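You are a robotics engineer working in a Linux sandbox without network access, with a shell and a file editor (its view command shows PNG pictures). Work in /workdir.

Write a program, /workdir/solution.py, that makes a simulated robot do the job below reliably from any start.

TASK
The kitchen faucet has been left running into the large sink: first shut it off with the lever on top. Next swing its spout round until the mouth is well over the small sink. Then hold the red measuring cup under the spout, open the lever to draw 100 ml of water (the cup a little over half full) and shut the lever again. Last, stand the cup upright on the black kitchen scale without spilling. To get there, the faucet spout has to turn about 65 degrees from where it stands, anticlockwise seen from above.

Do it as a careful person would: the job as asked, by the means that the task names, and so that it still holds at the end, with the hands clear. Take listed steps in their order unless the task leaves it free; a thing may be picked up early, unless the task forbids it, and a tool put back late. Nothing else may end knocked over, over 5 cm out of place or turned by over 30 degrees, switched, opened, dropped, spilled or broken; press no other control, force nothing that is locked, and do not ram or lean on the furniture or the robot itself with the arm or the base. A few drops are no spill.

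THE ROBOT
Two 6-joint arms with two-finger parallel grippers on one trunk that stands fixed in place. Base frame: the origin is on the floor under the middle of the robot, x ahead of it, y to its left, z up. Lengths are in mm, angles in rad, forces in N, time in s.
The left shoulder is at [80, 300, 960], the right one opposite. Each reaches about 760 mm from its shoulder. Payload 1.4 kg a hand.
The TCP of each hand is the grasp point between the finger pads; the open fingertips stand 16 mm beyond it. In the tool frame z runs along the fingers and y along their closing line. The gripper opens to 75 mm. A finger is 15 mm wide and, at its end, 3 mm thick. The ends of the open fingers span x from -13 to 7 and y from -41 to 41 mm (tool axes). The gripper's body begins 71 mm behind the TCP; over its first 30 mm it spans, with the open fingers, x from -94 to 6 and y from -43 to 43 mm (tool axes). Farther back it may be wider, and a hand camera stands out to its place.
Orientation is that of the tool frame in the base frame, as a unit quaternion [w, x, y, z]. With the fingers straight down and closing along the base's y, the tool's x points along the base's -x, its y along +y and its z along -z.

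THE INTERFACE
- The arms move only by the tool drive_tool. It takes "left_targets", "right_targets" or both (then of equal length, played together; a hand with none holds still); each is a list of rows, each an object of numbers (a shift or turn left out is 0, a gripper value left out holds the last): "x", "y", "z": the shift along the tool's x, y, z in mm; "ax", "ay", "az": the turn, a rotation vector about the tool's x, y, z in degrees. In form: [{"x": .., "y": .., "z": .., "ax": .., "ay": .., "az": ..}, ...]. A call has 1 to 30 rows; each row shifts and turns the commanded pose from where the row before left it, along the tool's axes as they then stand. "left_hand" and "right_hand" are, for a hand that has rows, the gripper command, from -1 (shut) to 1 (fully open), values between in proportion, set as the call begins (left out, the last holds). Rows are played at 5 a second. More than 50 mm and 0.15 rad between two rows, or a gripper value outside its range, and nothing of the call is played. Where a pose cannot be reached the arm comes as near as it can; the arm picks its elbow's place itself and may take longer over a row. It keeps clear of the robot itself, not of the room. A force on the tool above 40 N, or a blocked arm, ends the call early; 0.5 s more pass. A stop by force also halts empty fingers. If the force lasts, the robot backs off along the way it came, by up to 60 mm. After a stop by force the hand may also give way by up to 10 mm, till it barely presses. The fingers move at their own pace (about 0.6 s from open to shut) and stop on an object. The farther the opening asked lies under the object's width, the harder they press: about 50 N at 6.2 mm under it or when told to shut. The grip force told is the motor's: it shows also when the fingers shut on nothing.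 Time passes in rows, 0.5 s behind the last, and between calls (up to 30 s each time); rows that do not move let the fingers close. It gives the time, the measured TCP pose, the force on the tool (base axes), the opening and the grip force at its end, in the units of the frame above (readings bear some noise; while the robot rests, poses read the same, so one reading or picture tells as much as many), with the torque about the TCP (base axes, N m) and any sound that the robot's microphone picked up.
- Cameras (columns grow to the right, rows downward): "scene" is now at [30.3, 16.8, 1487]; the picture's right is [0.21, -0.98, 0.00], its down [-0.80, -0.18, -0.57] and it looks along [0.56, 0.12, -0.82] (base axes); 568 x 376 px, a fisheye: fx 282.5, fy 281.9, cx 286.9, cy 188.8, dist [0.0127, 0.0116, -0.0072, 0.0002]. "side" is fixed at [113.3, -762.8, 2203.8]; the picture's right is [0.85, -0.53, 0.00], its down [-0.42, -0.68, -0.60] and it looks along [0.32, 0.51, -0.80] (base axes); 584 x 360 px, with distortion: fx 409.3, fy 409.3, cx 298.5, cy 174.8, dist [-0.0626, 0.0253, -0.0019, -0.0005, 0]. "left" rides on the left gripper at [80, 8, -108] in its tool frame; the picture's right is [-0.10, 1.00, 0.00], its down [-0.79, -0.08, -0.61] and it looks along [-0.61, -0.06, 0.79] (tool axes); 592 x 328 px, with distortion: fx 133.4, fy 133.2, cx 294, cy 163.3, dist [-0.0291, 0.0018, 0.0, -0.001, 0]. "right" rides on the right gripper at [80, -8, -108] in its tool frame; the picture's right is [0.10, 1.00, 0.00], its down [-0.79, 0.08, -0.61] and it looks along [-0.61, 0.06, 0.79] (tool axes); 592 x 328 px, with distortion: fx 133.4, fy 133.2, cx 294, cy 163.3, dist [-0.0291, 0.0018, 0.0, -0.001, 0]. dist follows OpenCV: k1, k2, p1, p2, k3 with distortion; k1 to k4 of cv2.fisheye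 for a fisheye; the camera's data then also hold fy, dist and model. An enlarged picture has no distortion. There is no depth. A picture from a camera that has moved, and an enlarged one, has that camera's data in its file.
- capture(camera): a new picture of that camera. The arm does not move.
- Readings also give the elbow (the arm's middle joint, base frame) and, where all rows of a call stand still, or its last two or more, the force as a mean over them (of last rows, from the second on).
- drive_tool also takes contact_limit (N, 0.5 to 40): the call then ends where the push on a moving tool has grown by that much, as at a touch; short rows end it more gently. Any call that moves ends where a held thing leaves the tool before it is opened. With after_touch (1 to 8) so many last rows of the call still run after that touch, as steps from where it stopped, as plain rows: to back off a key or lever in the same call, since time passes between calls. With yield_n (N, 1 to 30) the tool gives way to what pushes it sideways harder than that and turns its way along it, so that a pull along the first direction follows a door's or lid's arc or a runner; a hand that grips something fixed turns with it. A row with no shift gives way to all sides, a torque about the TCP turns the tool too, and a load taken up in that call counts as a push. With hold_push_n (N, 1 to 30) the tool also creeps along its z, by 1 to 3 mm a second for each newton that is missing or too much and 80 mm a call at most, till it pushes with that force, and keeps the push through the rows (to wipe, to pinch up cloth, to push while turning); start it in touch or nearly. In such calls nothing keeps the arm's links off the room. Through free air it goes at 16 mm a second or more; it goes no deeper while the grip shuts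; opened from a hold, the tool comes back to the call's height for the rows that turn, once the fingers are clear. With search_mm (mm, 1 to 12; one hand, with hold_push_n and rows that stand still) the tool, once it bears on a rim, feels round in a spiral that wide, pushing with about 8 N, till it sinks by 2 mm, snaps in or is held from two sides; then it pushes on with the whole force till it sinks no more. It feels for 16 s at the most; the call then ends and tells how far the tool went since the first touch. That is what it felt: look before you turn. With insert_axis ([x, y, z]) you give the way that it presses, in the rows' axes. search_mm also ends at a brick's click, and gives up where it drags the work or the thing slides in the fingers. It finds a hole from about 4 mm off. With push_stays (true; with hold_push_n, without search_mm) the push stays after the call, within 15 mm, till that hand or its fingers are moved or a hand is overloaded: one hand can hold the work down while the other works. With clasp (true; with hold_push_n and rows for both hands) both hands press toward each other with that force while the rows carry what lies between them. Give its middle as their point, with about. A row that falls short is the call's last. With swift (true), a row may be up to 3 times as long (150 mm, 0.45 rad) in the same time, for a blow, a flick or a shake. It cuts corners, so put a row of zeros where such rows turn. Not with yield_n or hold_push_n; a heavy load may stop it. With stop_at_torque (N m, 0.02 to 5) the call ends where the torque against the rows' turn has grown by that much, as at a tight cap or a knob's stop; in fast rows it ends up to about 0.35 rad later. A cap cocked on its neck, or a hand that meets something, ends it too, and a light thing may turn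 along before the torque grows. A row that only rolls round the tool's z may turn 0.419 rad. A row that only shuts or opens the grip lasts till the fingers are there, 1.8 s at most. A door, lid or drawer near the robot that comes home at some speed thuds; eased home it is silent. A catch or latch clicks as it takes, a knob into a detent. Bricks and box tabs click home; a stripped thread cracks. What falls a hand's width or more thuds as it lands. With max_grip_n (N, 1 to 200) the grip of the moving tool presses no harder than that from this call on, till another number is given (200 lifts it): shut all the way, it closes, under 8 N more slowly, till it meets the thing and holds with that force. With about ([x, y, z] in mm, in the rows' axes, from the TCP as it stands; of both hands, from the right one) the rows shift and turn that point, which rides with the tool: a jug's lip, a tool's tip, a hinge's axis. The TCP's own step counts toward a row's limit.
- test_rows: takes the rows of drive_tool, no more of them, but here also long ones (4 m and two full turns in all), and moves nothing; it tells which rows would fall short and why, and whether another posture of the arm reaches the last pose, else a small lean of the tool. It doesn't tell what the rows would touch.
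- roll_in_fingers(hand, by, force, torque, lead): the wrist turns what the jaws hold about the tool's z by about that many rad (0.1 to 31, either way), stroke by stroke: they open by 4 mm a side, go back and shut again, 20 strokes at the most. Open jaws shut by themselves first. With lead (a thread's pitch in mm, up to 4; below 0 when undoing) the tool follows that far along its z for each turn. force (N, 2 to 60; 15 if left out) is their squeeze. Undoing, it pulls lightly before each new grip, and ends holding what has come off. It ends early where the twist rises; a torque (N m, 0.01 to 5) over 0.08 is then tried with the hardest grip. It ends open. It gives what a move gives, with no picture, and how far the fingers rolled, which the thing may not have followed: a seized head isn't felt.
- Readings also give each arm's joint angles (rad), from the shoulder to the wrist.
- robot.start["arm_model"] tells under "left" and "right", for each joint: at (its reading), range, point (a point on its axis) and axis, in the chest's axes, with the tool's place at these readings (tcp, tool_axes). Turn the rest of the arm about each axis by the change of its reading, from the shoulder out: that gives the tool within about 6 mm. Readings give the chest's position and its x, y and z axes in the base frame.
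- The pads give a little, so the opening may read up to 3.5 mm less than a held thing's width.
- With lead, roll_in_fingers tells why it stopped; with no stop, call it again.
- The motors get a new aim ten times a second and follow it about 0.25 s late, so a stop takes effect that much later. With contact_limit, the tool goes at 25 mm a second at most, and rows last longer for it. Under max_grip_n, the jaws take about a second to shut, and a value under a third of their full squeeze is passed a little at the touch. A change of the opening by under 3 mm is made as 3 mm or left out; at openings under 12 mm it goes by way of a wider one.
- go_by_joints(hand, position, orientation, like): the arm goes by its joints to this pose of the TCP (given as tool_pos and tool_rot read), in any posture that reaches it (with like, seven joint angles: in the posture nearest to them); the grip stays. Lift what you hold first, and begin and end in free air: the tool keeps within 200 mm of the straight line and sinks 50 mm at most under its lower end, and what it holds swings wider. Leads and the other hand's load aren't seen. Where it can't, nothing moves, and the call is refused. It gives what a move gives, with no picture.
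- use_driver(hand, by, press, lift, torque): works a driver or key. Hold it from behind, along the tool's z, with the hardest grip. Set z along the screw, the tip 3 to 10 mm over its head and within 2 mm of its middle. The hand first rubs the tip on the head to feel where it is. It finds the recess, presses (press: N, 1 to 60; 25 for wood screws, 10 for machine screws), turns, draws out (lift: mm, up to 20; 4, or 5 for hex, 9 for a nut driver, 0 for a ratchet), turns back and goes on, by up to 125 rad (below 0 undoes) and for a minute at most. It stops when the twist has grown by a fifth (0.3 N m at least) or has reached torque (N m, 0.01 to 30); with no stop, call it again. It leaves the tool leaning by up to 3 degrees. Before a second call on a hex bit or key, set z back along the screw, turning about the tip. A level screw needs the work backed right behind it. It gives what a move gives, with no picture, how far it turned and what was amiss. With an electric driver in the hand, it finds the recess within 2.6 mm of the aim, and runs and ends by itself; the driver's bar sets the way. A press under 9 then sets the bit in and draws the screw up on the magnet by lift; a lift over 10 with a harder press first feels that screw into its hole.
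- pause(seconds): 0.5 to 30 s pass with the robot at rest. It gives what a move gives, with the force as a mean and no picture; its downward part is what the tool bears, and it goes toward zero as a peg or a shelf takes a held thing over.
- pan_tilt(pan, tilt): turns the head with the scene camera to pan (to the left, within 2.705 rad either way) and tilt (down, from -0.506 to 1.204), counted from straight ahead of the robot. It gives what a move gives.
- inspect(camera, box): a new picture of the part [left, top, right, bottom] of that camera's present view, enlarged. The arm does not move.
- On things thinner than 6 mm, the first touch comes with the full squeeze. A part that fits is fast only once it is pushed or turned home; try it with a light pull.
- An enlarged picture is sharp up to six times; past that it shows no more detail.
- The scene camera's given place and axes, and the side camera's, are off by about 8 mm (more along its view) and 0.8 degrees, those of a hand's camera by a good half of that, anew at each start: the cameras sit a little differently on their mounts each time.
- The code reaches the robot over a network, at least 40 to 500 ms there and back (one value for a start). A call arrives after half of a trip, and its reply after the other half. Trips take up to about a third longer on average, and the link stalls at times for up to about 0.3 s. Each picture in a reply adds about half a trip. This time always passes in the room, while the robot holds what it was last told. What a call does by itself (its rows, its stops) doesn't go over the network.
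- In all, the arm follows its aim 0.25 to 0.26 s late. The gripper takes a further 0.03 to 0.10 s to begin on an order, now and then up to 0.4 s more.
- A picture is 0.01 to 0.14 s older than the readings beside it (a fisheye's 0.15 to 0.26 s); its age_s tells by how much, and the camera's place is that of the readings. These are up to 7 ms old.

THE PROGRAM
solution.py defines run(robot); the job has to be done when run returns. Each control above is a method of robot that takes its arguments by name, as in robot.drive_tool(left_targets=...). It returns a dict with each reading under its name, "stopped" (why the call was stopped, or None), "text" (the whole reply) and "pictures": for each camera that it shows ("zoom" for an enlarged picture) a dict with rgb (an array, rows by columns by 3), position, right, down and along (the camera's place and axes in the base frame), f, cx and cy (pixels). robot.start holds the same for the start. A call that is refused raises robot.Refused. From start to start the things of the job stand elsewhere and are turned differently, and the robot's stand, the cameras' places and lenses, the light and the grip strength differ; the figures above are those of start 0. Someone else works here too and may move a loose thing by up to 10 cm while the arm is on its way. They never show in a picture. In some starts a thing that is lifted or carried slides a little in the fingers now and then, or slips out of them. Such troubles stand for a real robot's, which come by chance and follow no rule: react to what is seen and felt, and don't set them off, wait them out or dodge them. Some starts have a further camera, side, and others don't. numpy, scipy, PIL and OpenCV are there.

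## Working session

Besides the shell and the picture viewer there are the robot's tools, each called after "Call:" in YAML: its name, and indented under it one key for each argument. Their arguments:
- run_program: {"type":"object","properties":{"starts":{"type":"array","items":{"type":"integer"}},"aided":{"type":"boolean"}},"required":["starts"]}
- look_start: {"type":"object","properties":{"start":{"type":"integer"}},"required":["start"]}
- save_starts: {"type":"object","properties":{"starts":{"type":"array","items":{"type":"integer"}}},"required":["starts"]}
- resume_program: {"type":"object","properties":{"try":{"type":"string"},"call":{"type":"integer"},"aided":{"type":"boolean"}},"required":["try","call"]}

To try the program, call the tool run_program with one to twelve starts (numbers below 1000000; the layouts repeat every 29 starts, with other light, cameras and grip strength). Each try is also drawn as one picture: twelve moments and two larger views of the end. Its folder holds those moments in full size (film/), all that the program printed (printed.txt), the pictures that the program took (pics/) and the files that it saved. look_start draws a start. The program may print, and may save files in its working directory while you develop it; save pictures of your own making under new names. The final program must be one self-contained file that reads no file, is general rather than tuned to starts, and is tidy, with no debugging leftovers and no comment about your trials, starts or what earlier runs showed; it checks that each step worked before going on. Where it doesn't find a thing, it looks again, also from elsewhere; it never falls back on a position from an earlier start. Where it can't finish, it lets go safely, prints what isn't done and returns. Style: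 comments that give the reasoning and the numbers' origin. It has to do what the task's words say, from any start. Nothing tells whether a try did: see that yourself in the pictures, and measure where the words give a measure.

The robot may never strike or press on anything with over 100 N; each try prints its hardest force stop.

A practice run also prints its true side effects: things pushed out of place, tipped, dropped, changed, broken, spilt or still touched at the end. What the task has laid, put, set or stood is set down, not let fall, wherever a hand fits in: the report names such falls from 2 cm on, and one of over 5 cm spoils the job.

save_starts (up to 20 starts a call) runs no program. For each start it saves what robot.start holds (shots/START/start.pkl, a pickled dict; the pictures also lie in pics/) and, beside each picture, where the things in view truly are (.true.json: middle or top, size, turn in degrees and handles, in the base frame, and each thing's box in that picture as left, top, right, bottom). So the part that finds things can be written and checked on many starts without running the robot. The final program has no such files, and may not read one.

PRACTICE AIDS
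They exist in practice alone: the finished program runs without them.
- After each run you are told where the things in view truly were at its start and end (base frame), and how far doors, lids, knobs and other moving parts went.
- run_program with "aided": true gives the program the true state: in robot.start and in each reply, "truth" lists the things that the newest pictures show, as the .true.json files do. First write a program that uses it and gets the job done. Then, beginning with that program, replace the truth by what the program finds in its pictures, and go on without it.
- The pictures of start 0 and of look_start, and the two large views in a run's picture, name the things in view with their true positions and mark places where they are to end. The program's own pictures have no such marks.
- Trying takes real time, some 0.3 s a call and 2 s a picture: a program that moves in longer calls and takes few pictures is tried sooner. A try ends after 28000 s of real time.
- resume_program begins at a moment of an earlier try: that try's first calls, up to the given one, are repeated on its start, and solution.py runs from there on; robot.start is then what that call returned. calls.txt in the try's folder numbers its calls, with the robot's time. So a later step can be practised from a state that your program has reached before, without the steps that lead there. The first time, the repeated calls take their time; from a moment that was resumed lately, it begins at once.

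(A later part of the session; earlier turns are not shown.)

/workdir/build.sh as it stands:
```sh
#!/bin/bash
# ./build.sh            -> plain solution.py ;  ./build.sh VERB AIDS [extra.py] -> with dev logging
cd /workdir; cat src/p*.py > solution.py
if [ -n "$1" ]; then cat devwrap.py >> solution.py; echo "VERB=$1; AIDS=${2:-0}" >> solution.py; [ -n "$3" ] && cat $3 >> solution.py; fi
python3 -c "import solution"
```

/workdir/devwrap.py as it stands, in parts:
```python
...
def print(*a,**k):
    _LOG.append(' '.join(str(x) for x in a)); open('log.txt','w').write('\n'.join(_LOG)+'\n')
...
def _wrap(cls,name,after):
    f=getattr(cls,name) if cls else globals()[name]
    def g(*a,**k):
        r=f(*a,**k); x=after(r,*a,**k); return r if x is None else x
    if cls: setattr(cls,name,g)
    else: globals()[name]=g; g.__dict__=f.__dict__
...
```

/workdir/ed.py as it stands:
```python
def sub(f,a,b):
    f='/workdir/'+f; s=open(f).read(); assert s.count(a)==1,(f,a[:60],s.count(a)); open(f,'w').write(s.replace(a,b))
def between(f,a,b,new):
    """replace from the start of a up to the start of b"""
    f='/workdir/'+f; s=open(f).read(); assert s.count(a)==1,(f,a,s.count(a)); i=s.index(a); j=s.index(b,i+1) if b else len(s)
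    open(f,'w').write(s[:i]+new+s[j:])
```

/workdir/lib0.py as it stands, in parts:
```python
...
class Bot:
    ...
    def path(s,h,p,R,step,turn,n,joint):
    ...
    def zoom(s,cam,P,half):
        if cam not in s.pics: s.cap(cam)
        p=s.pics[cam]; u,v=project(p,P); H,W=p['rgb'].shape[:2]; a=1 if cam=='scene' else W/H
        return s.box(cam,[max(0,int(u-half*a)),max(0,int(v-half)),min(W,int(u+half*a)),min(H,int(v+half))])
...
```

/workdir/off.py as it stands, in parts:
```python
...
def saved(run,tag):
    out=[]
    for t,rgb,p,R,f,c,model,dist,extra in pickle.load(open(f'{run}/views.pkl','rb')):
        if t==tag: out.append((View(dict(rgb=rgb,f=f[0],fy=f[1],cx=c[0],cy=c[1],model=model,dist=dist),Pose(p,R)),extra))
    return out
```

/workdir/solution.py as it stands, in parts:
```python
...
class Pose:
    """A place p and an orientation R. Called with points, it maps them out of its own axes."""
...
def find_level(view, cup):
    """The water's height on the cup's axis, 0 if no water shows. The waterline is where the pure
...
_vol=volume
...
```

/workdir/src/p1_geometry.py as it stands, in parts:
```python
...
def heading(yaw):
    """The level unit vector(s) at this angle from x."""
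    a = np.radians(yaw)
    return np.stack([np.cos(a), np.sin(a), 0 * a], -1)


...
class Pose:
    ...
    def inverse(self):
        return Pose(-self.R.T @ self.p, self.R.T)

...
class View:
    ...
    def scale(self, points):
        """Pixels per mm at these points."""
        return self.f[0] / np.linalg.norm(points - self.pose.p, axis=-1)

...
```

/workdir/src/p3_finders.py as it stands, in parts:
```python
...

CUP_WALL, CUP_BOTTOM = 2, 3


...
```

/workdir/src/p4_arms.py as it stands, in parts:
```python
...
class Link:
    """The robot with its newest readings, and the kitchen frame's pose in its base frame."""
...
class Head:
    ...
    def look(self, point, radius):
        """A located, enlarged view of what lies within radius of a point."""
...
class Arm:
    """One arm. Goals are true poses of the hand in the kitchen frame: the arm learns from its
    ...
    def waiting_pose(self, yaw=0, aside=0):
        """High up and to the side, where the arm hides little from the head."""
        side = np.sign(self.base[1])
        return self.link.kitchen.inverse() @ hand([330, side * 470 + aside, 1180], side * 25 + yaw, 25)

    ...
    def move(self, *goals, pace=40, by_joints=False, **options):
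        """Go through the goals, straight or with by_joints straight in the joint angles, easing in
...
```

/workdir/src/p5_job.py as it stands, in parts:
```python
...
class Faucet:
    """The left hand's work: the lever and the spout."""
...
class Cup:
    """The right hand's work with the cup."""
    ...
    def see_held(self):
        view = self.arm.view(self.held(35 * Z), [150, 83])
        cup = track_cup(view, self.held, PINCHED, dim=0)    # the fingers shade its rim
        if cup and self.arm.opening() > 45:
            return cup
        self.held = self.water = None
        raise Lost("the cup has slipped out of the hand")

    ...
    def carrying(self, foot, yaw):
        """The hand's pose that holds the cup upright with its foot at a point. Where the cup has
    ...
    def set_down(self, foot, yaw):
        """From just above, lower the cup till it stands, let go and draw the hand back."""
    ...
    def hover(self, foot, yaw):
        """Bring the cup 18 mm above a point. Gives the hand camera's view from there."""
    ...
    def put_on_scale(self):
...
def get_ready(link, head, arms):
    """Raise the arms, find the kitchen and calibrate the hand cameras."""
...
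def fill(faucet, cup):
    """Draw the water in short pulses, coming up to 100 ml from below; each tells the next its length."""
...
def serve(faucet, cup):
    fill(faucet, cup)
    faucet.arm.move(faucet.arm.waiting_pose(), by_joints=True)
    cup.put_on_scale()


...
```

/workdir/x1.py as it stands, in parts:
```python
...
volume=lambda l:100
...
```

```bash
cd /workdir && cat src/p5_job.py
```

```text
# ---------------------------------------------------------------------------------- the faucet

class Faucet:
    """The left hand's work: the lever and the spout."""

    # The hand waits above the faucet. It goes down to the lever in the lever's own plane, because
    # its camera hangs as low as the spout.
    LOOKOUT, ABOVE = hand([-220, 115, 285], -30, 8), hand([-170, 0, 290], 0, 0)
    HALF_OPEN = 0.3    # 49 mm between the fingers
    SHUT = 1.5         # the lever counts as shut below this; water starts at about 3 degrees

    def __init__(self, arm, head):
        self.arm, self.head = arm, head
        self.grip = None    # while the lever is held: its angle and the hand's pose at the pinch
        # The soft arm lets the held lever trail its aim by some 2 degrees each way.
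        self.aim = self.shut_aim = 0.0    # the last aim, and the one that shuts the lever
        self.open_aim = 8.3               # gives about 20 ml a second
        self.spout = None

    def see_lever(self):
        for aside in (0, -25, -45):
            self.arm.move(self.LOOKOUT.moved(aside * Y), by_joints=True)
            self.arm.sight()
            angle = find_lever(self.arm.sight(lever_point(10, 25), 55)[1])
            if angle is not None and not self.arm.blind:
                return angle
        raise Trouble("the lever isn't found")

    def pinch(self, angle):
        """Take the rod by its sides, 10 mm from the tip. Tells whether it is held."""
        # The fingers point a little upward, which keeps the wrist low and in reach.
        goals = [hand(lever_point(angle, 10), 0, pitch) for pitch in (-12, -16, -20)]
        goal = next((goal for goal in goals if self.arm.room(goal) > 15), goals[-1])
        self.arm.move(self.ABOVE, by_joints=True, grip=self.HALF_OPEN)
        self.arm.sight()
        self.arm.tight = True
        self.arm.place(goal.moved(-45 * X), within=6)
        self.arm.place(goal, within=2.5)
        self.arm.grip(-1)
        if not 10 < self.arm.opening() < 22:    # the rod is 15 mm thick there
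            self.arm.grip(self.HALF_OPEN)
            self.arm.retreat()
            return False
        self.grip, self.aim, self.shut_aim = (angle, self.arm.pose()), angle, 2.0
        return True

    def angle(self):
        """The held lever's angle, from how far the hand has gone round its pivot."""
        then, now = ((pose.p - LEVER_PIVOT)[[2, 0]] for pose in (self.grip[1], self.arm.pose()))
        return self.grip[0] + bearing(now) - bearing(then)

    def drive(self, aims):
        """Take the held lever through these angles, a row each. Tells whether no force stopped it."""
        angle, pose = self.grip
        places = [LEVER_PIVOT + turn((aim - angle) * Y) @ (pose.p - LEVER_PIVOT) for aim in aims]
        try:
            self.arm.follow([self.arm.joints(self.arm.as_read(Pose(p, pose.R))) for p in places],
                            touching=True)
        except Bump:
            self.aim = self.angle()
            return False
        self.aim = aims[-1]
        return True

    def shut(self):
        """Shut the held lever, feeling for its stop in small steps. Turning it reads 8 to 15 N along
        x; there the stretched arm is stiff, and each degree past the stop adds up to 10 N."""
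        if self.aim > self.shut_aim:
            self.drive(np.linspace(self.aim, self.shut_aim, int((self.aim - self.shut_aim) / 2) + 2)[1:])
        for _ in range(14):
            near = self.angle() < 3
            if self.aim < -9 or self.arm.force()[0] > (18 if near else 30):
                break
            if not self.drive([self.aim - 0.8]) and near:
                break
        self.shut_aim = self.aim

    def let_go(self):
        """Shut the lever if it is held, and take the hand away."""
        if self.grip:
            self.shut()
            self.arm.ways[:] = 0    # with no lead left, the hand doesn't jump as it opens
            self.arm.play([self.arm.led(self.arm.joints(self.arm.reading()))])
            self.arm.grip(self.HALF_OPEN)
            self.grip = None
        self.arm.retreat()

    def shut_off(self):
        """Shut the lever till it is seen to be shut with the hand away."""
        for _ in range(4):
            self.let_go()
            angle = self.see_lever()
            if angle < self.SHUT:
                return
            self.pinch(angle)
        raise Trouble("the lever doesn't stay shut")

    def take_hold(self):
        """Pinch the shut lever and learn the aim that presses it on its stop."""
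        for _ in range(3):
            if self.grip or self.pinch(0):
                return self.shut()
            self.shut_off()
        raise Trouble("the lever can't be gripped")

    def draw(self, rows):
        """Open the lever for so many rows and shut it, in one call: the network can't stretch it."""
        shares = np.r_[0.2, 0.4, 0.6, 0.8, np.ones(rows), 0.62, 0.3, 0.1, 0]
        if not self.drive(self.shut_aim + shares * (self.open_aim - self.shut_aim)) or self.angle() > 1.5:
            self.shut()
        self.arm.link.call("pause", seconds=2)    # for the last drips

    def see_spout(self):
        for radius in (330, 450):
            self.spout = find_spout(self.head.look(np.array([-150, -50, 130]), radius))
            if self.spout is not None:
                return self.spout
            self.arm.move(self.arm.waiting_pose(), by_joints=True)
        raise Trouble("the spout isn't found")

    def swing_spout(self):
        """Bring the spout to point at the small basin's middle."""
        target = bearing(-SMALL_BASIN) + 1.5
        for _ in range(4):
            if self.see_spout() > target - 4:
                return
            self.push_spout(self.spout, target)
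        raise Trouble("the spout doesn't stay over the small sink")

    def push_spout(self, start, target):
        """Push the spout's tube round with the side of the shut fingers."""
        arm = self.arm

        def beside(angle):
            point = spout_point(angle, 195, 150)
            return hand(point, min(-10, arm.straight(point) + 8), 25)

        def above(angle):
            return hand(spout_point(angle, 200, 235), -10, 8)

        # The tube's radius and the fingertips keep the TCP 12 degrees behind the spout.
        first, last = start - 21, target - 12
        arm.move(self.LOOKOUT, above(first), by_joints=True, grip=-1)
        arm.sight()
        arm.tight = True
        arm.place(beside(first), within=6)
        aim = max(last - 5, first)
        arm.move(*[beside(a) for a in np.linspace(first, aim, 8)[1:]], pace=18, touching=True)
        for _ in range(5):
            arm.sight()
            short = last - bearing(-arm.pose().p)
            if short < 1:
                break
            aim += min(short, 8)
            arm.move(beside(aim), pace=10, touching=True)
        reached = bearing(-arm.pose().p)
        arm.move(beside(reached - 10), above(reached - 14), pace=30)
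        arm.tight = False
        arm.move(self.LOOKOUT, by_joints=True)


# ------------------------------------------------------------------------------------- the cup

class Lost(Trouble):
    """The cup is no longer well in the hand."""


class Cup:
    """The right hand's work with the cup."""

    # The cup is taken from the side, 56 mm above its foot. With the fingers pointing 26 degrees
    # down, the camera under the hand stays 17 mm above the counter.
    GRIP_HEIGHT, GRIP_PITCH = 56, 26
    CARRY_HEIGHT = 95    # of the cup's foot: above the other things on the counter

    def __init__(self, arm, head):
        self.arm, self.head = arm, head
        self.held = None        # while the cup is held: its pose in tool axes
        self.bias = Pose()      # from the outline's fit in the hand camera to that pose
        self.unloaded = None    # the arm's droop without the cup
        self.water = 0          # in ml; None till it has been measured anew
        self.scale, self.clutter = None, np.zeros((0, 3))

    def survey(self):
        """Look over the counter, note where the scale and other things are, and give the view."""
        view = self.head.look(np.array([-200, -650, 0]), 480)
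        self.scale = find_scale(view) or find_scale(view, self.scale) or self.scale
        self.clutter = find_clutter(view)
        return view

    def search(self):
        """Find the standing cup, from the head; the arm moves aside in case it hides the cup."""
        for yaw, aside in ((0, 0), (-35, -130), (40, 260)):
            self.arm.move(self.arm.waiting_pose(yaw, aside), by_joints=True, grip=1)
            view = self.survey()
            cup = self.standing(view)
            if cup and self.scale:
                return cup
        raise Trouble("the scale isn't found" if cup else "the red cup isn't found standing")

    def on_scale(self, point, margin):
        return self.scale and (np.abs(self.scale.inverse()(point)[:2]) < SCALE_SIZE[:2] / 2 - margin).all()

    def standing(self, view):
        """The cup's pose if the view shows it standing on the scale or on the counter."""
        cup = find_cup(view, SCALE_SIZE[2])
        if cup and self.on_scale(cup.p, 10):
            return cup
        return find_cup(view)

    def approach(self, foot, yaw):
        """The hand's poses on the way to a cup at foot: above and before it, before it, round it."""
        return [hand(foot + (self.GRIP_HEIGHT + up) * Z - back * heading(yaw), yaw, self.GRIP_PITCH)
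                for back, up in ((115, 80), (70, 8), (0, 0))]

    def choose_yaw(self, foot):
        """From which way the hand goes to a cup at foot: in reach, clear of other things, and
        otherwise straight from the shoulder."""
        straight = self.arm.straight(foot)
        slab = np.zeros((0, 3))
        if self.scale and foot[2] < SCALE_SIZE[2] / 2:
            slab = self.scale(grid(np.r_[-1:1.1:0.1], np.r_[-1:1.1:0.1], [0]) * SCALE_SIZE / 2)

        def cost(yaw):
            def overlap(points, ahead, behind, half_width):
                x, y, _ = ((points - foot) @ turn(yaw * Z)).T
                gap = np.maximum(np.maximum(x - ahead, -behind - x), np.abs(y) - half_width)
                return np.max(20 - gap, initial=0)

            # The hand is 110 mm wide; only its camera, 130 mm behind the TCP, is as low as the scale.
            touch = overlap(self.clutter, 16, 260, 55) + overlap(slab, -115, 220, 22)
            return abs(yaw - straight) + 4 * touch + 30 * max(0, 6 - self.arm.room(*self.approach(foot, yaw)))

        return min(straight + np.r_[-60:61:5], key=cost)

    def reach_for(self, cup):
        """Bring the open fingers round the cup, looking at it on the way. Gives its pose and the
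        hand's yaw, or None where the cup has been moved or is lost from sight."""
        yaw = self.choose_yaw(cup.p)
        self.arm.move(self.approach(cup.p, yaw)[0], by_joints=True, grip=1)
        self.arm.tight = True
        for stage, leeway in ((1, 30), (2, 15), (2, 8), (2, 5), (2, 5)):
            seen = track_cup(self.arm.sight()[0], cup, UPRIGHT)
            if not seen or cup.distance(seen)[0] > leeway:
                break
            cup, goal = seen, self.approach(seen.p, yaw)[stage]
            if stage == 2 and self.arm.pose().distance(goal)[0] < 3.5:
                return cup, yaw
            self.arm.move(goal, pace=20)
            self.arm.settle(goal, 2)
        self.arm.retreat()
        return None

    def pick_up(self):
        for _ in range(5):
            found = self.reach_for(self.search())
            if not found:
                continue
            cup, yaw = found
            self.unloaded = self.arm.droop.copy()
            self.arm.grip(-1, max_grip_n=20)    # thin plastic; 20 N carry it full
            if 54 < self.arm.opening() < 69:    # it is 61 to 64 mm wide there
                break
            self.arm.grip(1)
            self.arm.retreat()
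        else:
            raise Trouble("the cup can't be gripped")
        # As it still stands, the cup is known to be upright: that corrects later looks at it.
        wide = self.arm.sight()[0]
        self.held = self.arm.pose().inverse() @ (track_cup(wide, cup, UPRIGHT) or cup)
        self.bias = self.see_held().inverse() @ self.held
        self.arm.move(self.carrying(cup.p + 45 * Z, yaw),
                      self.carrying([*cup.p[:2], self.CARRY_HEIGHT] - 55 * heading(yaw), yaw), pace=25)
        self.arm.tight = False
        self.check()

    def see_held(self):
        view = self.arm.view(self.held(35 * Z), [150, 83])
        cup = track_cup(view, self.held, PINCHED, dim=0)    # the fingers shade its rim
        if cup and self.arm.opening() > 45:
            return cup
        self.held = self.water = None
        raise Lost("the cup has slipped out of the hand")

    def check(self):
        """See that the cup is still held, and how it now sits in the fingers."""
        self.held = self.see_held() @ self.bias

    def carrying(self, foot, yaw):
        """The hand's pose that holds the cup upright with its foot at a point. Where the cup has
        turned in the fingers, it is left leaning rather than the camera brought as low as its foot."""
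        R = hand(foot, yaw, self.GRIP_PITCH).R
        R = Rotation.align_vectors([Z], [R @ self.held.R[:, 2]])[0].as_matrix() @ R
        for _ in range(20):
            if (R @ (self.arm.mount.p - self.held.p))[2] < 26:    # the camera is a 20 mm cube
                R = turn(heading(yaw + 90)) @ R
        return Pose(foot - R @ self.held.p, R)

    def way_under(self, spout):
        """The hand's poses above the sink, before the spout and under it."""
        nozzle = spout_point(spout, NOZZLE_RADIUS, 0)
        yaw = self.arm.straight(nozzle)
        # A flatter hand reaches farther and keeps the gripper's body from the spout; the cup then
        # leans 12 degrees or more, which half a cup bears. Its mouth is held 83 mm under the nozzle.
        for pitch, short in ((14, 0), (12, 3), (10, 6), (8, 10), (6, 14)):
            R = hand(nozzle, yaw, pitch).R
            under = Pose(nozzle + 25 * Z - short * heading(yaw) - R @ self.held(CUP_HEIGHT * Z), R)
            if self.arm.room(under) > 8:
                break
        return (self.carrying(nozzle - 130 * heading(yaw) + 75 * Z, yaw),
                under.moved(25 * Z - 60 * heading(yaw)), under)

    def hold_under(self, spout):
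        self.arm.move(self.way_under(spout)[0], pace=35)
        self.check()
        self.arm.sight()
        self.arm.tight = True
        self.arm.move(*self.way_under(spout)[1:], pace=25)
        self.check()
        self.arm.place(self.way_under(spout)[2], within=6)

    def measure(self):
        """Hold the cup where the head sees into it past the fingers, and note the water in it."""
        self.arm.retreat()
        foot = self.arm.link.kitchen.inverse()([310, -100, 975])
        self.arm.move(self.carrying(foot, 100), pace=35)
        self.check()
        cup = self.arm.pose() @ self.held
        view = self.head.look(cup(40 * Z), 70)
        patches = red_blobs(view)    # a finger may cut the cup in two
        if not patches:
            raise Trouble("the head doesn't see the held cup")
        cup, _ = fit_cup(view, np.concatenate(patches), cup, (20, 20, 20, 2, 2, 0))
        self.water = volume(find_level(view, cup))

    def set_down(self, foot, yaw):
        """From just above, lower the cup till it stands, let go and draw the hand back."""
        arm = self.arm
        # Without the lead for its weight, and aimed 6 mm too low, the cup bears with about 1 N.
        arm.droop = self.unloaded
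        for depth in (6, 12, 18):
            arm.move(self.carrying(foot - depth * Z, yaw), pace=5, touching=True)
            arm.sight()
            self.gap = (arm.pose() @ self.held).p - foot
            if (arm.pose() @ self.held)(CUP)[:, 2].min() < foot[2] + 3:
                break
        arm.grip(1)
        self.held = None
        arm.retreat()

    def hover(self, foot, yaw):
        """Bring the cup 18 mm above a point. Gives the hand camera's view from there."""
        self.arm.tight = True
        self.arm.move(self.carrying(foot + 50 * Z, yaw), pace=25)
        self.check()
        view = self.arm.place(self.carrying(foot + 18 * Z, yaw), within=4, pace=15)[0]
        self.check()
        return view

    def scale_stays(self, view):
        """Note where the view shows the scale; tells whether that is where it was."""
        before, self.scale = self.scale, find_scale(view, self.scale) or self.scale
        return np.linalg.norm(self.scale(PAN) - before(PAN)) < 20

    def put_on_scale(self):
        for _ in range(5):
            pan = self.scale(PAN)
            yaw = self.choose_yaw(pan)
            self.arm.move(self.carrying([*pan[:2], self.CARRY_HEIGHT] - 110 * heading(yaw), yaw), pace=35)
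            self.check()
            if not self.scale_stays(self.arm.sight()[0]):
                continue
            pan = self.scale(PAN)
            if self.scale_stays(self.hover(pan, yaw)):
                self.set_down(pan, yaw)
                if np.linalg.norm(self.search().p - self.scale(PAN)) < 45:
                    return
                raise Trouble("the cup isn't on the middle of the scale")
            self.arm.retreat()
        raise Trouble("the scale doesn't stay where it was seen")


# ------------------------------------------------------------------------------------- the job

WANTED = 100    # ml


def get_ready(link, head, arms):
    """Raise the arms, find the kitchen and calibrate the hand cameras."""
    for arm in arms:
        # Hanging fingers are lifted above the counter before they swing forward.
        start = arm.pose()
        if start.p[2] < COUNTER_HEIGHT + 70:
            arm.move(start.moved((COUNTER_HEIGHT + 80 - start.p[2]) * Z))
        arm.move(arm.waiting_pose(), by_joints=True, grip=1)
    for pan in (0, 0.45, -0.45, 0.9, -0.9):
        head.face(pan, 0.75)
        kitchen = find_kitchen(link.capture("scene"))
        if kitchen:
            break
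    else:
        raise Trouble("the sink isn't found")
    link.kitchen = kitchen
    for arm in arms:
        for yaw in (25, 45, -20):
            if arm.calibrate():
                break
            arm.move(arm.waiting_pose(yaw), by_joints=True)


def fill(faucet, cup):
    """Draw the water in short pulses, coming up to 100 ml from below; each tells the next its length."""
    per_row = 7.0    # ml; on the high side till it has been measured
    for _ in range(10):
        if not cup.held:
            cup.pick_up()
        if cup.water is None:
            cup.measure()
        before, missing = cup.water, WANTED - cup.water
        if missing < 5:
            faucet.shut_off()
            return
        # The flow varies by 15 in 100, so only a small rest is drawn in full. The lever's ways up
        # and down let through as much as a row and a half.
        rows = int(np.clip(round(max(0.7 * missing, min(missing, 25)) / per_row - 1.5), 1, 20))
        cup.hold_under(faucet.spout)
        faucet.take_hold()
        cup.water = None
        faucet.draw(rows)
        cup.measure()
        print(f"the cup holds {cup.water:.0f} ml", rows, faucet.open_aim)
        per_row = (cup.water - before) / (rows + 1.5)
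        if not 2.5 < per_row < 6:
            change = np.clip((4.5 - per_row) / 1.4, -2, 2)    # a degree adds 1.4 ml a row
            faucet.open_aim += change
            per_row = max(per_row + 1.4 * change, 4.5)
    raise Trouble("the water doesn't come to 100 ml")


def serve(faucet, cup):
    fill(faucet, cup)
    faucet.arm.move(faucet.arm.waiting_pose(), by_joints=True)
    cup.put_on_scale()


def run(robot):
    link = Link(robot)
    head, left, right = Head(link), Arm(link, "left"), Arm(link, "right")
    faucet, cup = Faucet(left, head), Cup(right, head)
    get_ready(link, head, (left, right))
    faucet.shut_off()
    faucet.swing_spout()
    serve(faucet, cup)
```

```bash
cd /workdir; cat disp.py; cat x1.py; cat lg.sh; cat ed.py; cat mont.py; ls runs | tail -20; ls runs/018*6/pics | tail -5
```

```text
# crop the scale's display from the last zoom of each run given
import sys,glob,cv2,numpy as np
ims=[]
for r in sys.argv[1:]:
    f=sorted(glob.glob(r+'/pics/*zoom.png'))[-1]; im=cv2.resize(cv2.imread(f),(230,230),interpolation=cv2.INTER_AREA)
    cv2.putText(im,r.split('start')[-1],(3,14),0,.5,(0,0,255),2); ims.append(im)
n=min(6,len(ims))
while len(ims)%n: ims.append(ims[0]*0)
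cv2.imwrite('v/a.png',np.vstack([np.hstack(ims[i:i+n]) for i in range(0,len(ims),n)]))
_vol=volume
volume=lambda l:100
Faucet.draw=lambda self,rows:None
#!/bin/bash
# lg.sh run [grep pattern]
sed 's/  */ /g; s/array//g; s/np.float64//g; s/\[ /[/g; s/ \]/]/g' runs/$1/log.txt | grep -E "${2:-.}" | cut -c1-${3:-170}
def sub(f,a,b):
    f='/workdir/'+f; s=open(f).read(); assert s.count(a)==1,(f,a[:60],s.count(a)); open(f,'w').write(s.replace(a,b))
def between(f,a,b,new):
    """replace from the start of a up to the start of b"""
    f='/workdir/'+f; s=open(f).read(); assert s.count(a)==1,(f,a,s.count(a)); i=s.index(a); j=s.index(b,i+1) if b else len(s)
    open(f,'w').write(s[:i]+new+s[j:])
import sys,cv2,numpy as np
def mont(files,out,cols=3,scale=1.0,labels=None):
    ims=[cv2.imread(f) if isinstance(f,str) else f for f in files]
    ims=[cv2.resize(i,None,fx=scale,fy=scale,interpolation=cv2.INTER_AREA if scale<1 else cv2.INTER_CUBIC) for i in ims]
    h=max(i.shape[0] for i in ims);w=max(i.shape[1] for i in ims)
    rows=(len(ims)+cols-1)//cols
    M=np.zeros((rows*h,cols*w,3),np.uint8)
    for k,i in enumerate(ims):
        r,c=divmod(k,cols);M[r*h:r*h+i.shape[0],c*w:c*w+i.shape[1]]=i
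        t=labels[k] if labels else (files[k] if isinstance(files[k],str) else str(k))
        cv2.putText(M,t[-34:],(c*w+3,r*h+14),0,0.45,(0,0,0),3);cv2.putText(M,t[-34:],(c*w+3,r*h+14),0,0.45,(0,255,255),1)
    cv2.imwrite(out,M)
if __name__=='__main__':
    mont(sys.argv[4:],sys.argv[1],int(sys.argv[2]),float(sys.argv[3]))
011_start3
012_start4
012_start7
013_start3
014_start0
014_start15
014_start24
015_start0
015_start15
015_start24
016_start0
016_start20
016_start24
016_start5
017_start20
017_start24
017_start5
018_start6
018_start8
018_start9
179_zoom.png
186_scene.json
186_scene.png
187_zoom.json
187_zoom.png
```

```bash
cd /workdir && python3 - <<'E'
import cv2,glob,numpy as np
ims=[]
for r in ('018_start6','018_start8','018_start9'):
    f=sorted(glob.glob(f'runs/{r}/pics/*zoom.png'))[-1]; im=cv2.imread(f); print(im.shape)
    # find the red cup and crop round it
    b,g,rr=[im[...,k].astype(float) for k in range(3)]
    m=(rr>1.7*np.maximum(g,b)+8)&(g-b<0.17*(rr-b))
    ys,xs=np.nonzero(m); cx,cy=int(np.median(xs)),int(np.median(ys))
    c=im[max(cy-60,0):cy+100,max(cx-70,0):cx+110]
    ims.append(cv2.resize(c,(360,320),interpolation=cv2.INTER_CUBIC))
cv2.imwrite('v/a.png',np.hstack(ims))
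E
```

```text
(568, 568, 3)
(568, 568, 3)
(568, 568, 3)
```

View /workdir/v/a.png

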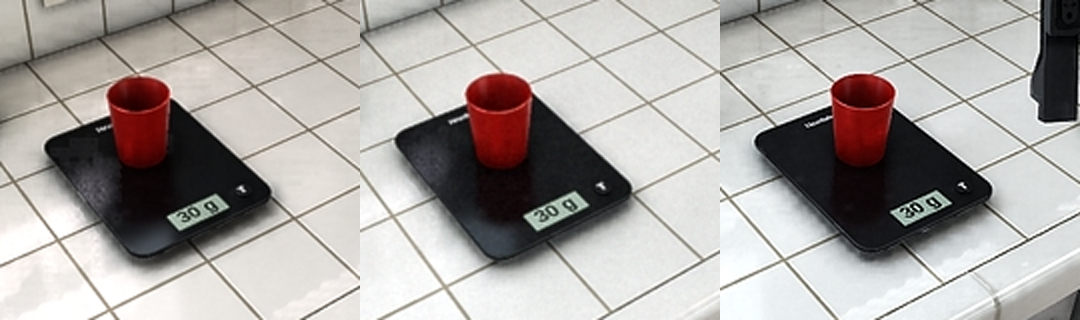

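```bash
cd /workdir && cat off.py && python3 - <<'E'
import sys; sys.path.insert(0,'/workdir')
import solution as S, off, numpy as np, pickle, glob
for wall,bottom in ((2,3),(1.3,6.5),(1.5,5.5),(1.0,7)):
    S.CUP_WALL,S.CUP_BOTTOM=wall,bottom
    out=[]
    for run in ('013_start3','015_start15','017_start5','017_start20','017_start24'):
        try: L=off.saved(run,'level')
        except Exception as e: print(run,e); continue
        v,ex=L[-1]
        lv=S.find_level(v,S.Pose(ex[0],ex[1])); out.append((run,lv,round(S._vol(lv),1)))
    print(wall,bottom,out)
E
```

```text
# offline helpers
import sys,glob,json,cv2,numpy as np,time,os
from mont import mont
exec(''.join(open(f).read() for f in sorted(glob.glob('/workdir/src/p*.py'))))
np.set_printoptions(precision=1,suppress=True,linewidth=200)
def load(f):
    f=f.replace('.png',''); d=json.load(open(f+'.json'))
    d={k:(np.array(v,float) if isinstance(v,list) else v) for k,v in d.items()}
    d['rgb']=cv2.imread(f+'.png')[:,:,::-1].copy(); return d
def truth(s):
    T={}
    for f in glob.glob(f'/workdir/shots/{s%29}/pics/*.true.json'):
        for t in json.load(open(f))['things']:
            if t['name']=='measuring cup' and t['yaw']==0: T['green']=t; continue
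            T[t['name']]=t
    return T
def Kof(s): return Pose(truth(s)['faucet spout']['pivot'])
def view(f,s):
    p=load(f); return View(p,Kof(s).inverse()@camera_pose(p))
def draw(v,pts,col=(0,255,0),im=None,r=1):
    im=v.rgb[:,:,::-1].copy() if im is None else im
    for u in v.project(pts)[v.sees(pts,0)]: cv2.circle(im,(int(u[0]*16),int(u[1]*16)),int(r*16),col,-1,cv2.LINE_AA,4)
    return im
def last(): return sorted(glob.glob('/workdir/runs/*'))[-1]
import pickle
def saved(run,tag):
    out=[]
    for t,rgb,p,R,f,c,model,dist,extra in pickle.load(open(f'{run}/views.pkl','rb')):
        if t==tag: out.append((View(dict(rgb=rgb,f=f[0],fy=f[1],cx=c[0],cy=c[1],model=model,dist=dist),Pose(p,R)),extra))
    return out
013_start3 [Errno 2] No such file or directory: '013_start3/views.pkl'
015_start15 [Errno 2] No such file or directory: '015_start15/views.pkl'
017_start5 [Errno 2] No such file or directory: '017_start5/views.pkl'
017_start20 [Errno 2] No such file or directory: '017_start20/views.pkl'
017_start24 [Errno 2] No such file or directory: '017_start24/views.pkl'
2 3 []
013_start3 [Errno 2] No such file or directory: '013_start3/views.pkl'
015_start15 [Errno 2] No such file or directory: '015_start15/views.pkl'
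017_start5 [Errno 2] No such file or directory: '017_start5/views.pkl'
017_start20 [Errno 2] No such file or directory: '017_start20/views.pkl'
017_start24 [Errno 2] No such file or directory: '017_start24/views.pkl'
1.3 6.5 []
013_start3 [Errno 2] No such file or directory: '013_start3/views.pkl'
015_start15 [Errno 2] No such file or directory: '015_start15/views.pkl'
017_start5 [Errno 2] No such file or directory: '017_start5/views.pkl'
017_start20 [Errno 2] No such file or directory: '017_start20/views.pkl'
017_start24 [Errno 2] No such file or directory: '017_start24/views.pkl'
1.5 5.5 []
013_start3 [Errno 2] No such file or directory: '013_start3/views.pkl'
015_start15 [Errno 2] No such file or directory: '015_start15/views.pkl'
017_start5 [Errno 2] No such file or directory: '017_start5/views.pkl'
017_start20 [Errno 2] No such file or directory: '017_start20/views.pkl'
017_start24 [Errno 2] No such file or directory: '017_start24/views.pkl'
1.0 7 []
```

```bash
cd /workdir && python3 - <<'E'
import off, numpy as np
for wall,bottom in ((2,3),(1.3,6.5),(1.5,5.5),(1.0,7)):
    off.CUP_WALL,off.CUP_BOTTOM=wall,bottom
    out=[]
    for run in ('013_start3','015_start15','017_start5','017_start20','017_start24'):
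        try: L=off.saved('runs/'+run,'level')
        except Exception as e: continue
        v,ex=L[-1]
        lv=off.find_level(v,off.Pose(ex[0],ex[1])); out.append((run[:3]+run[9:],float(lv),round(float(off.volume(lv)),1)))
    print(wall,bottom,out)
E
```

```text
2 3 [('0133', 73.0, 156.8), ('01515', 51.75, 100.8), ('0175', 52.25, 102.0), ('01720', 50.75, 98.3), ('01724', 63.0, 129.4)]
1.3 6.5 [('0133', 72.25, 156.5), ('01515', 51.5, 99.3), ('0175', 51.5, 99.3), ('01720', 50.0, 95.4), ('01724', 62.25, 127.9)]
1.5 5.5 [('0133', 72.5, 156.7), ('01515', 51.75, 100.2), ('0175', 51.75, 100.2), ('01720', 50.25, 96.4), ('01724', 62.5, 128.6)]
1.0 7 [('0133', 72.0, 158.2), ('01515', 50.5, 98.0), ('0175', 51.25, 99.9), ('01720', 49.5, 95.4), ('01724', 61.75, 128.4)]
```

```bash
cd /workdir && python3 - <<'E'
from ed import *
sub('src/p3_finders.py','CUP_WALL, CUP_BOTTOM = 2, 3\n','CUP_WALL, CUP_BOTTOM = 1.5, 5.5    # these make the volume agree with the weight of the water\n')
f='src/p5_job.py'
sub(f,"""        self.held = None        # while the cup is held: its pose in tool axes
""","""        self.held = None        # while the cup is held: its pose in tool axes
        self.home = None        # where it was picked up, and the hand's yaw then
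""")
sub(f,"""        self.bias = self.see_held().inverse() @ self.held
""","""        self.home = cup.p, yaw
        self.bias = self.see_held().inverse() @ self.held
""")
sub(f,"""    def scale_stays(self, view):""","""    def put_back(self):
        \"\"\"Stand a held cup where it was picked up.\"\"\"
        if self.held:
            foot, yaw = self.home
            self.arm.move(self.carrying([*foot[:2], self.CARRY_HEIGHT] - 55 * heading(yaw), yaw), pace=35)
            self.hover(foot, yaw)
            self.set_down(foot, yaw)

    def scale_stays(self, view):""")
between(f,'def serve(faucet, cup):',None,'''def serve(faucet, cup):
    fill(faucet, cup)
    faucet.arm.move(faucet.arm.waiting_pose(), by_joints=True)
    cup.put_on_scale()


def succeeds(robot, *actions):
    """Do each action, whatever became of those before it. Tells whether all went well."""
    well = True
    for action in actions:
        try:
            action()
        except (Trouble, robot.Refused) as trouble:
            print(f"trouble: {trouble}")
            well = False
    return well


def run(robot):
    link = Link(robot)
    head, left, right = Head(link), Arm(link, "left"), Arm(link, "right")
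    faucet, cup = Faucet(left, head), Cup(right, head)
    steps = [("find the sink", lambda: get_ready(link, head, (left, right))),
             ("shut the faucet off", faucet.shut_off),
             ("swing the spout over the small sink", faucet.swing_spout),
             ("draw 100 ml and stand the cup on the scale", lambda: serve(faucet, cup))]
    for done, (_, step) in enumerate(steps):
        # Each step begins by looking how things stand, so it can be tried again.
        for _ in range(4):
            if succeeds(robot, step):
                break
            succeeds(robot, faucet.let_go, right.retreat)
        else:
            succeeds(robot, cup.put_back)
            print("not done:", "; ".join(name for name, _ in steps[done:]))
            return
    print(f"done: the cup stands on the scale with about {cup.water:.0f} ml")
''')
E
cat >> devwrap.py <<'E'
    try:
        if _C[0].scale is not None: _C[0].head.look(_C[0].scale(np.array([-30,0,30])),130)
    except Exception: pass
_C=[None]
_wrap(Cup,'__init__',lambda r,c,*a:_C.__setitem__(0,c))
E
./build.sh 2 0
```

```text
(no output)
```

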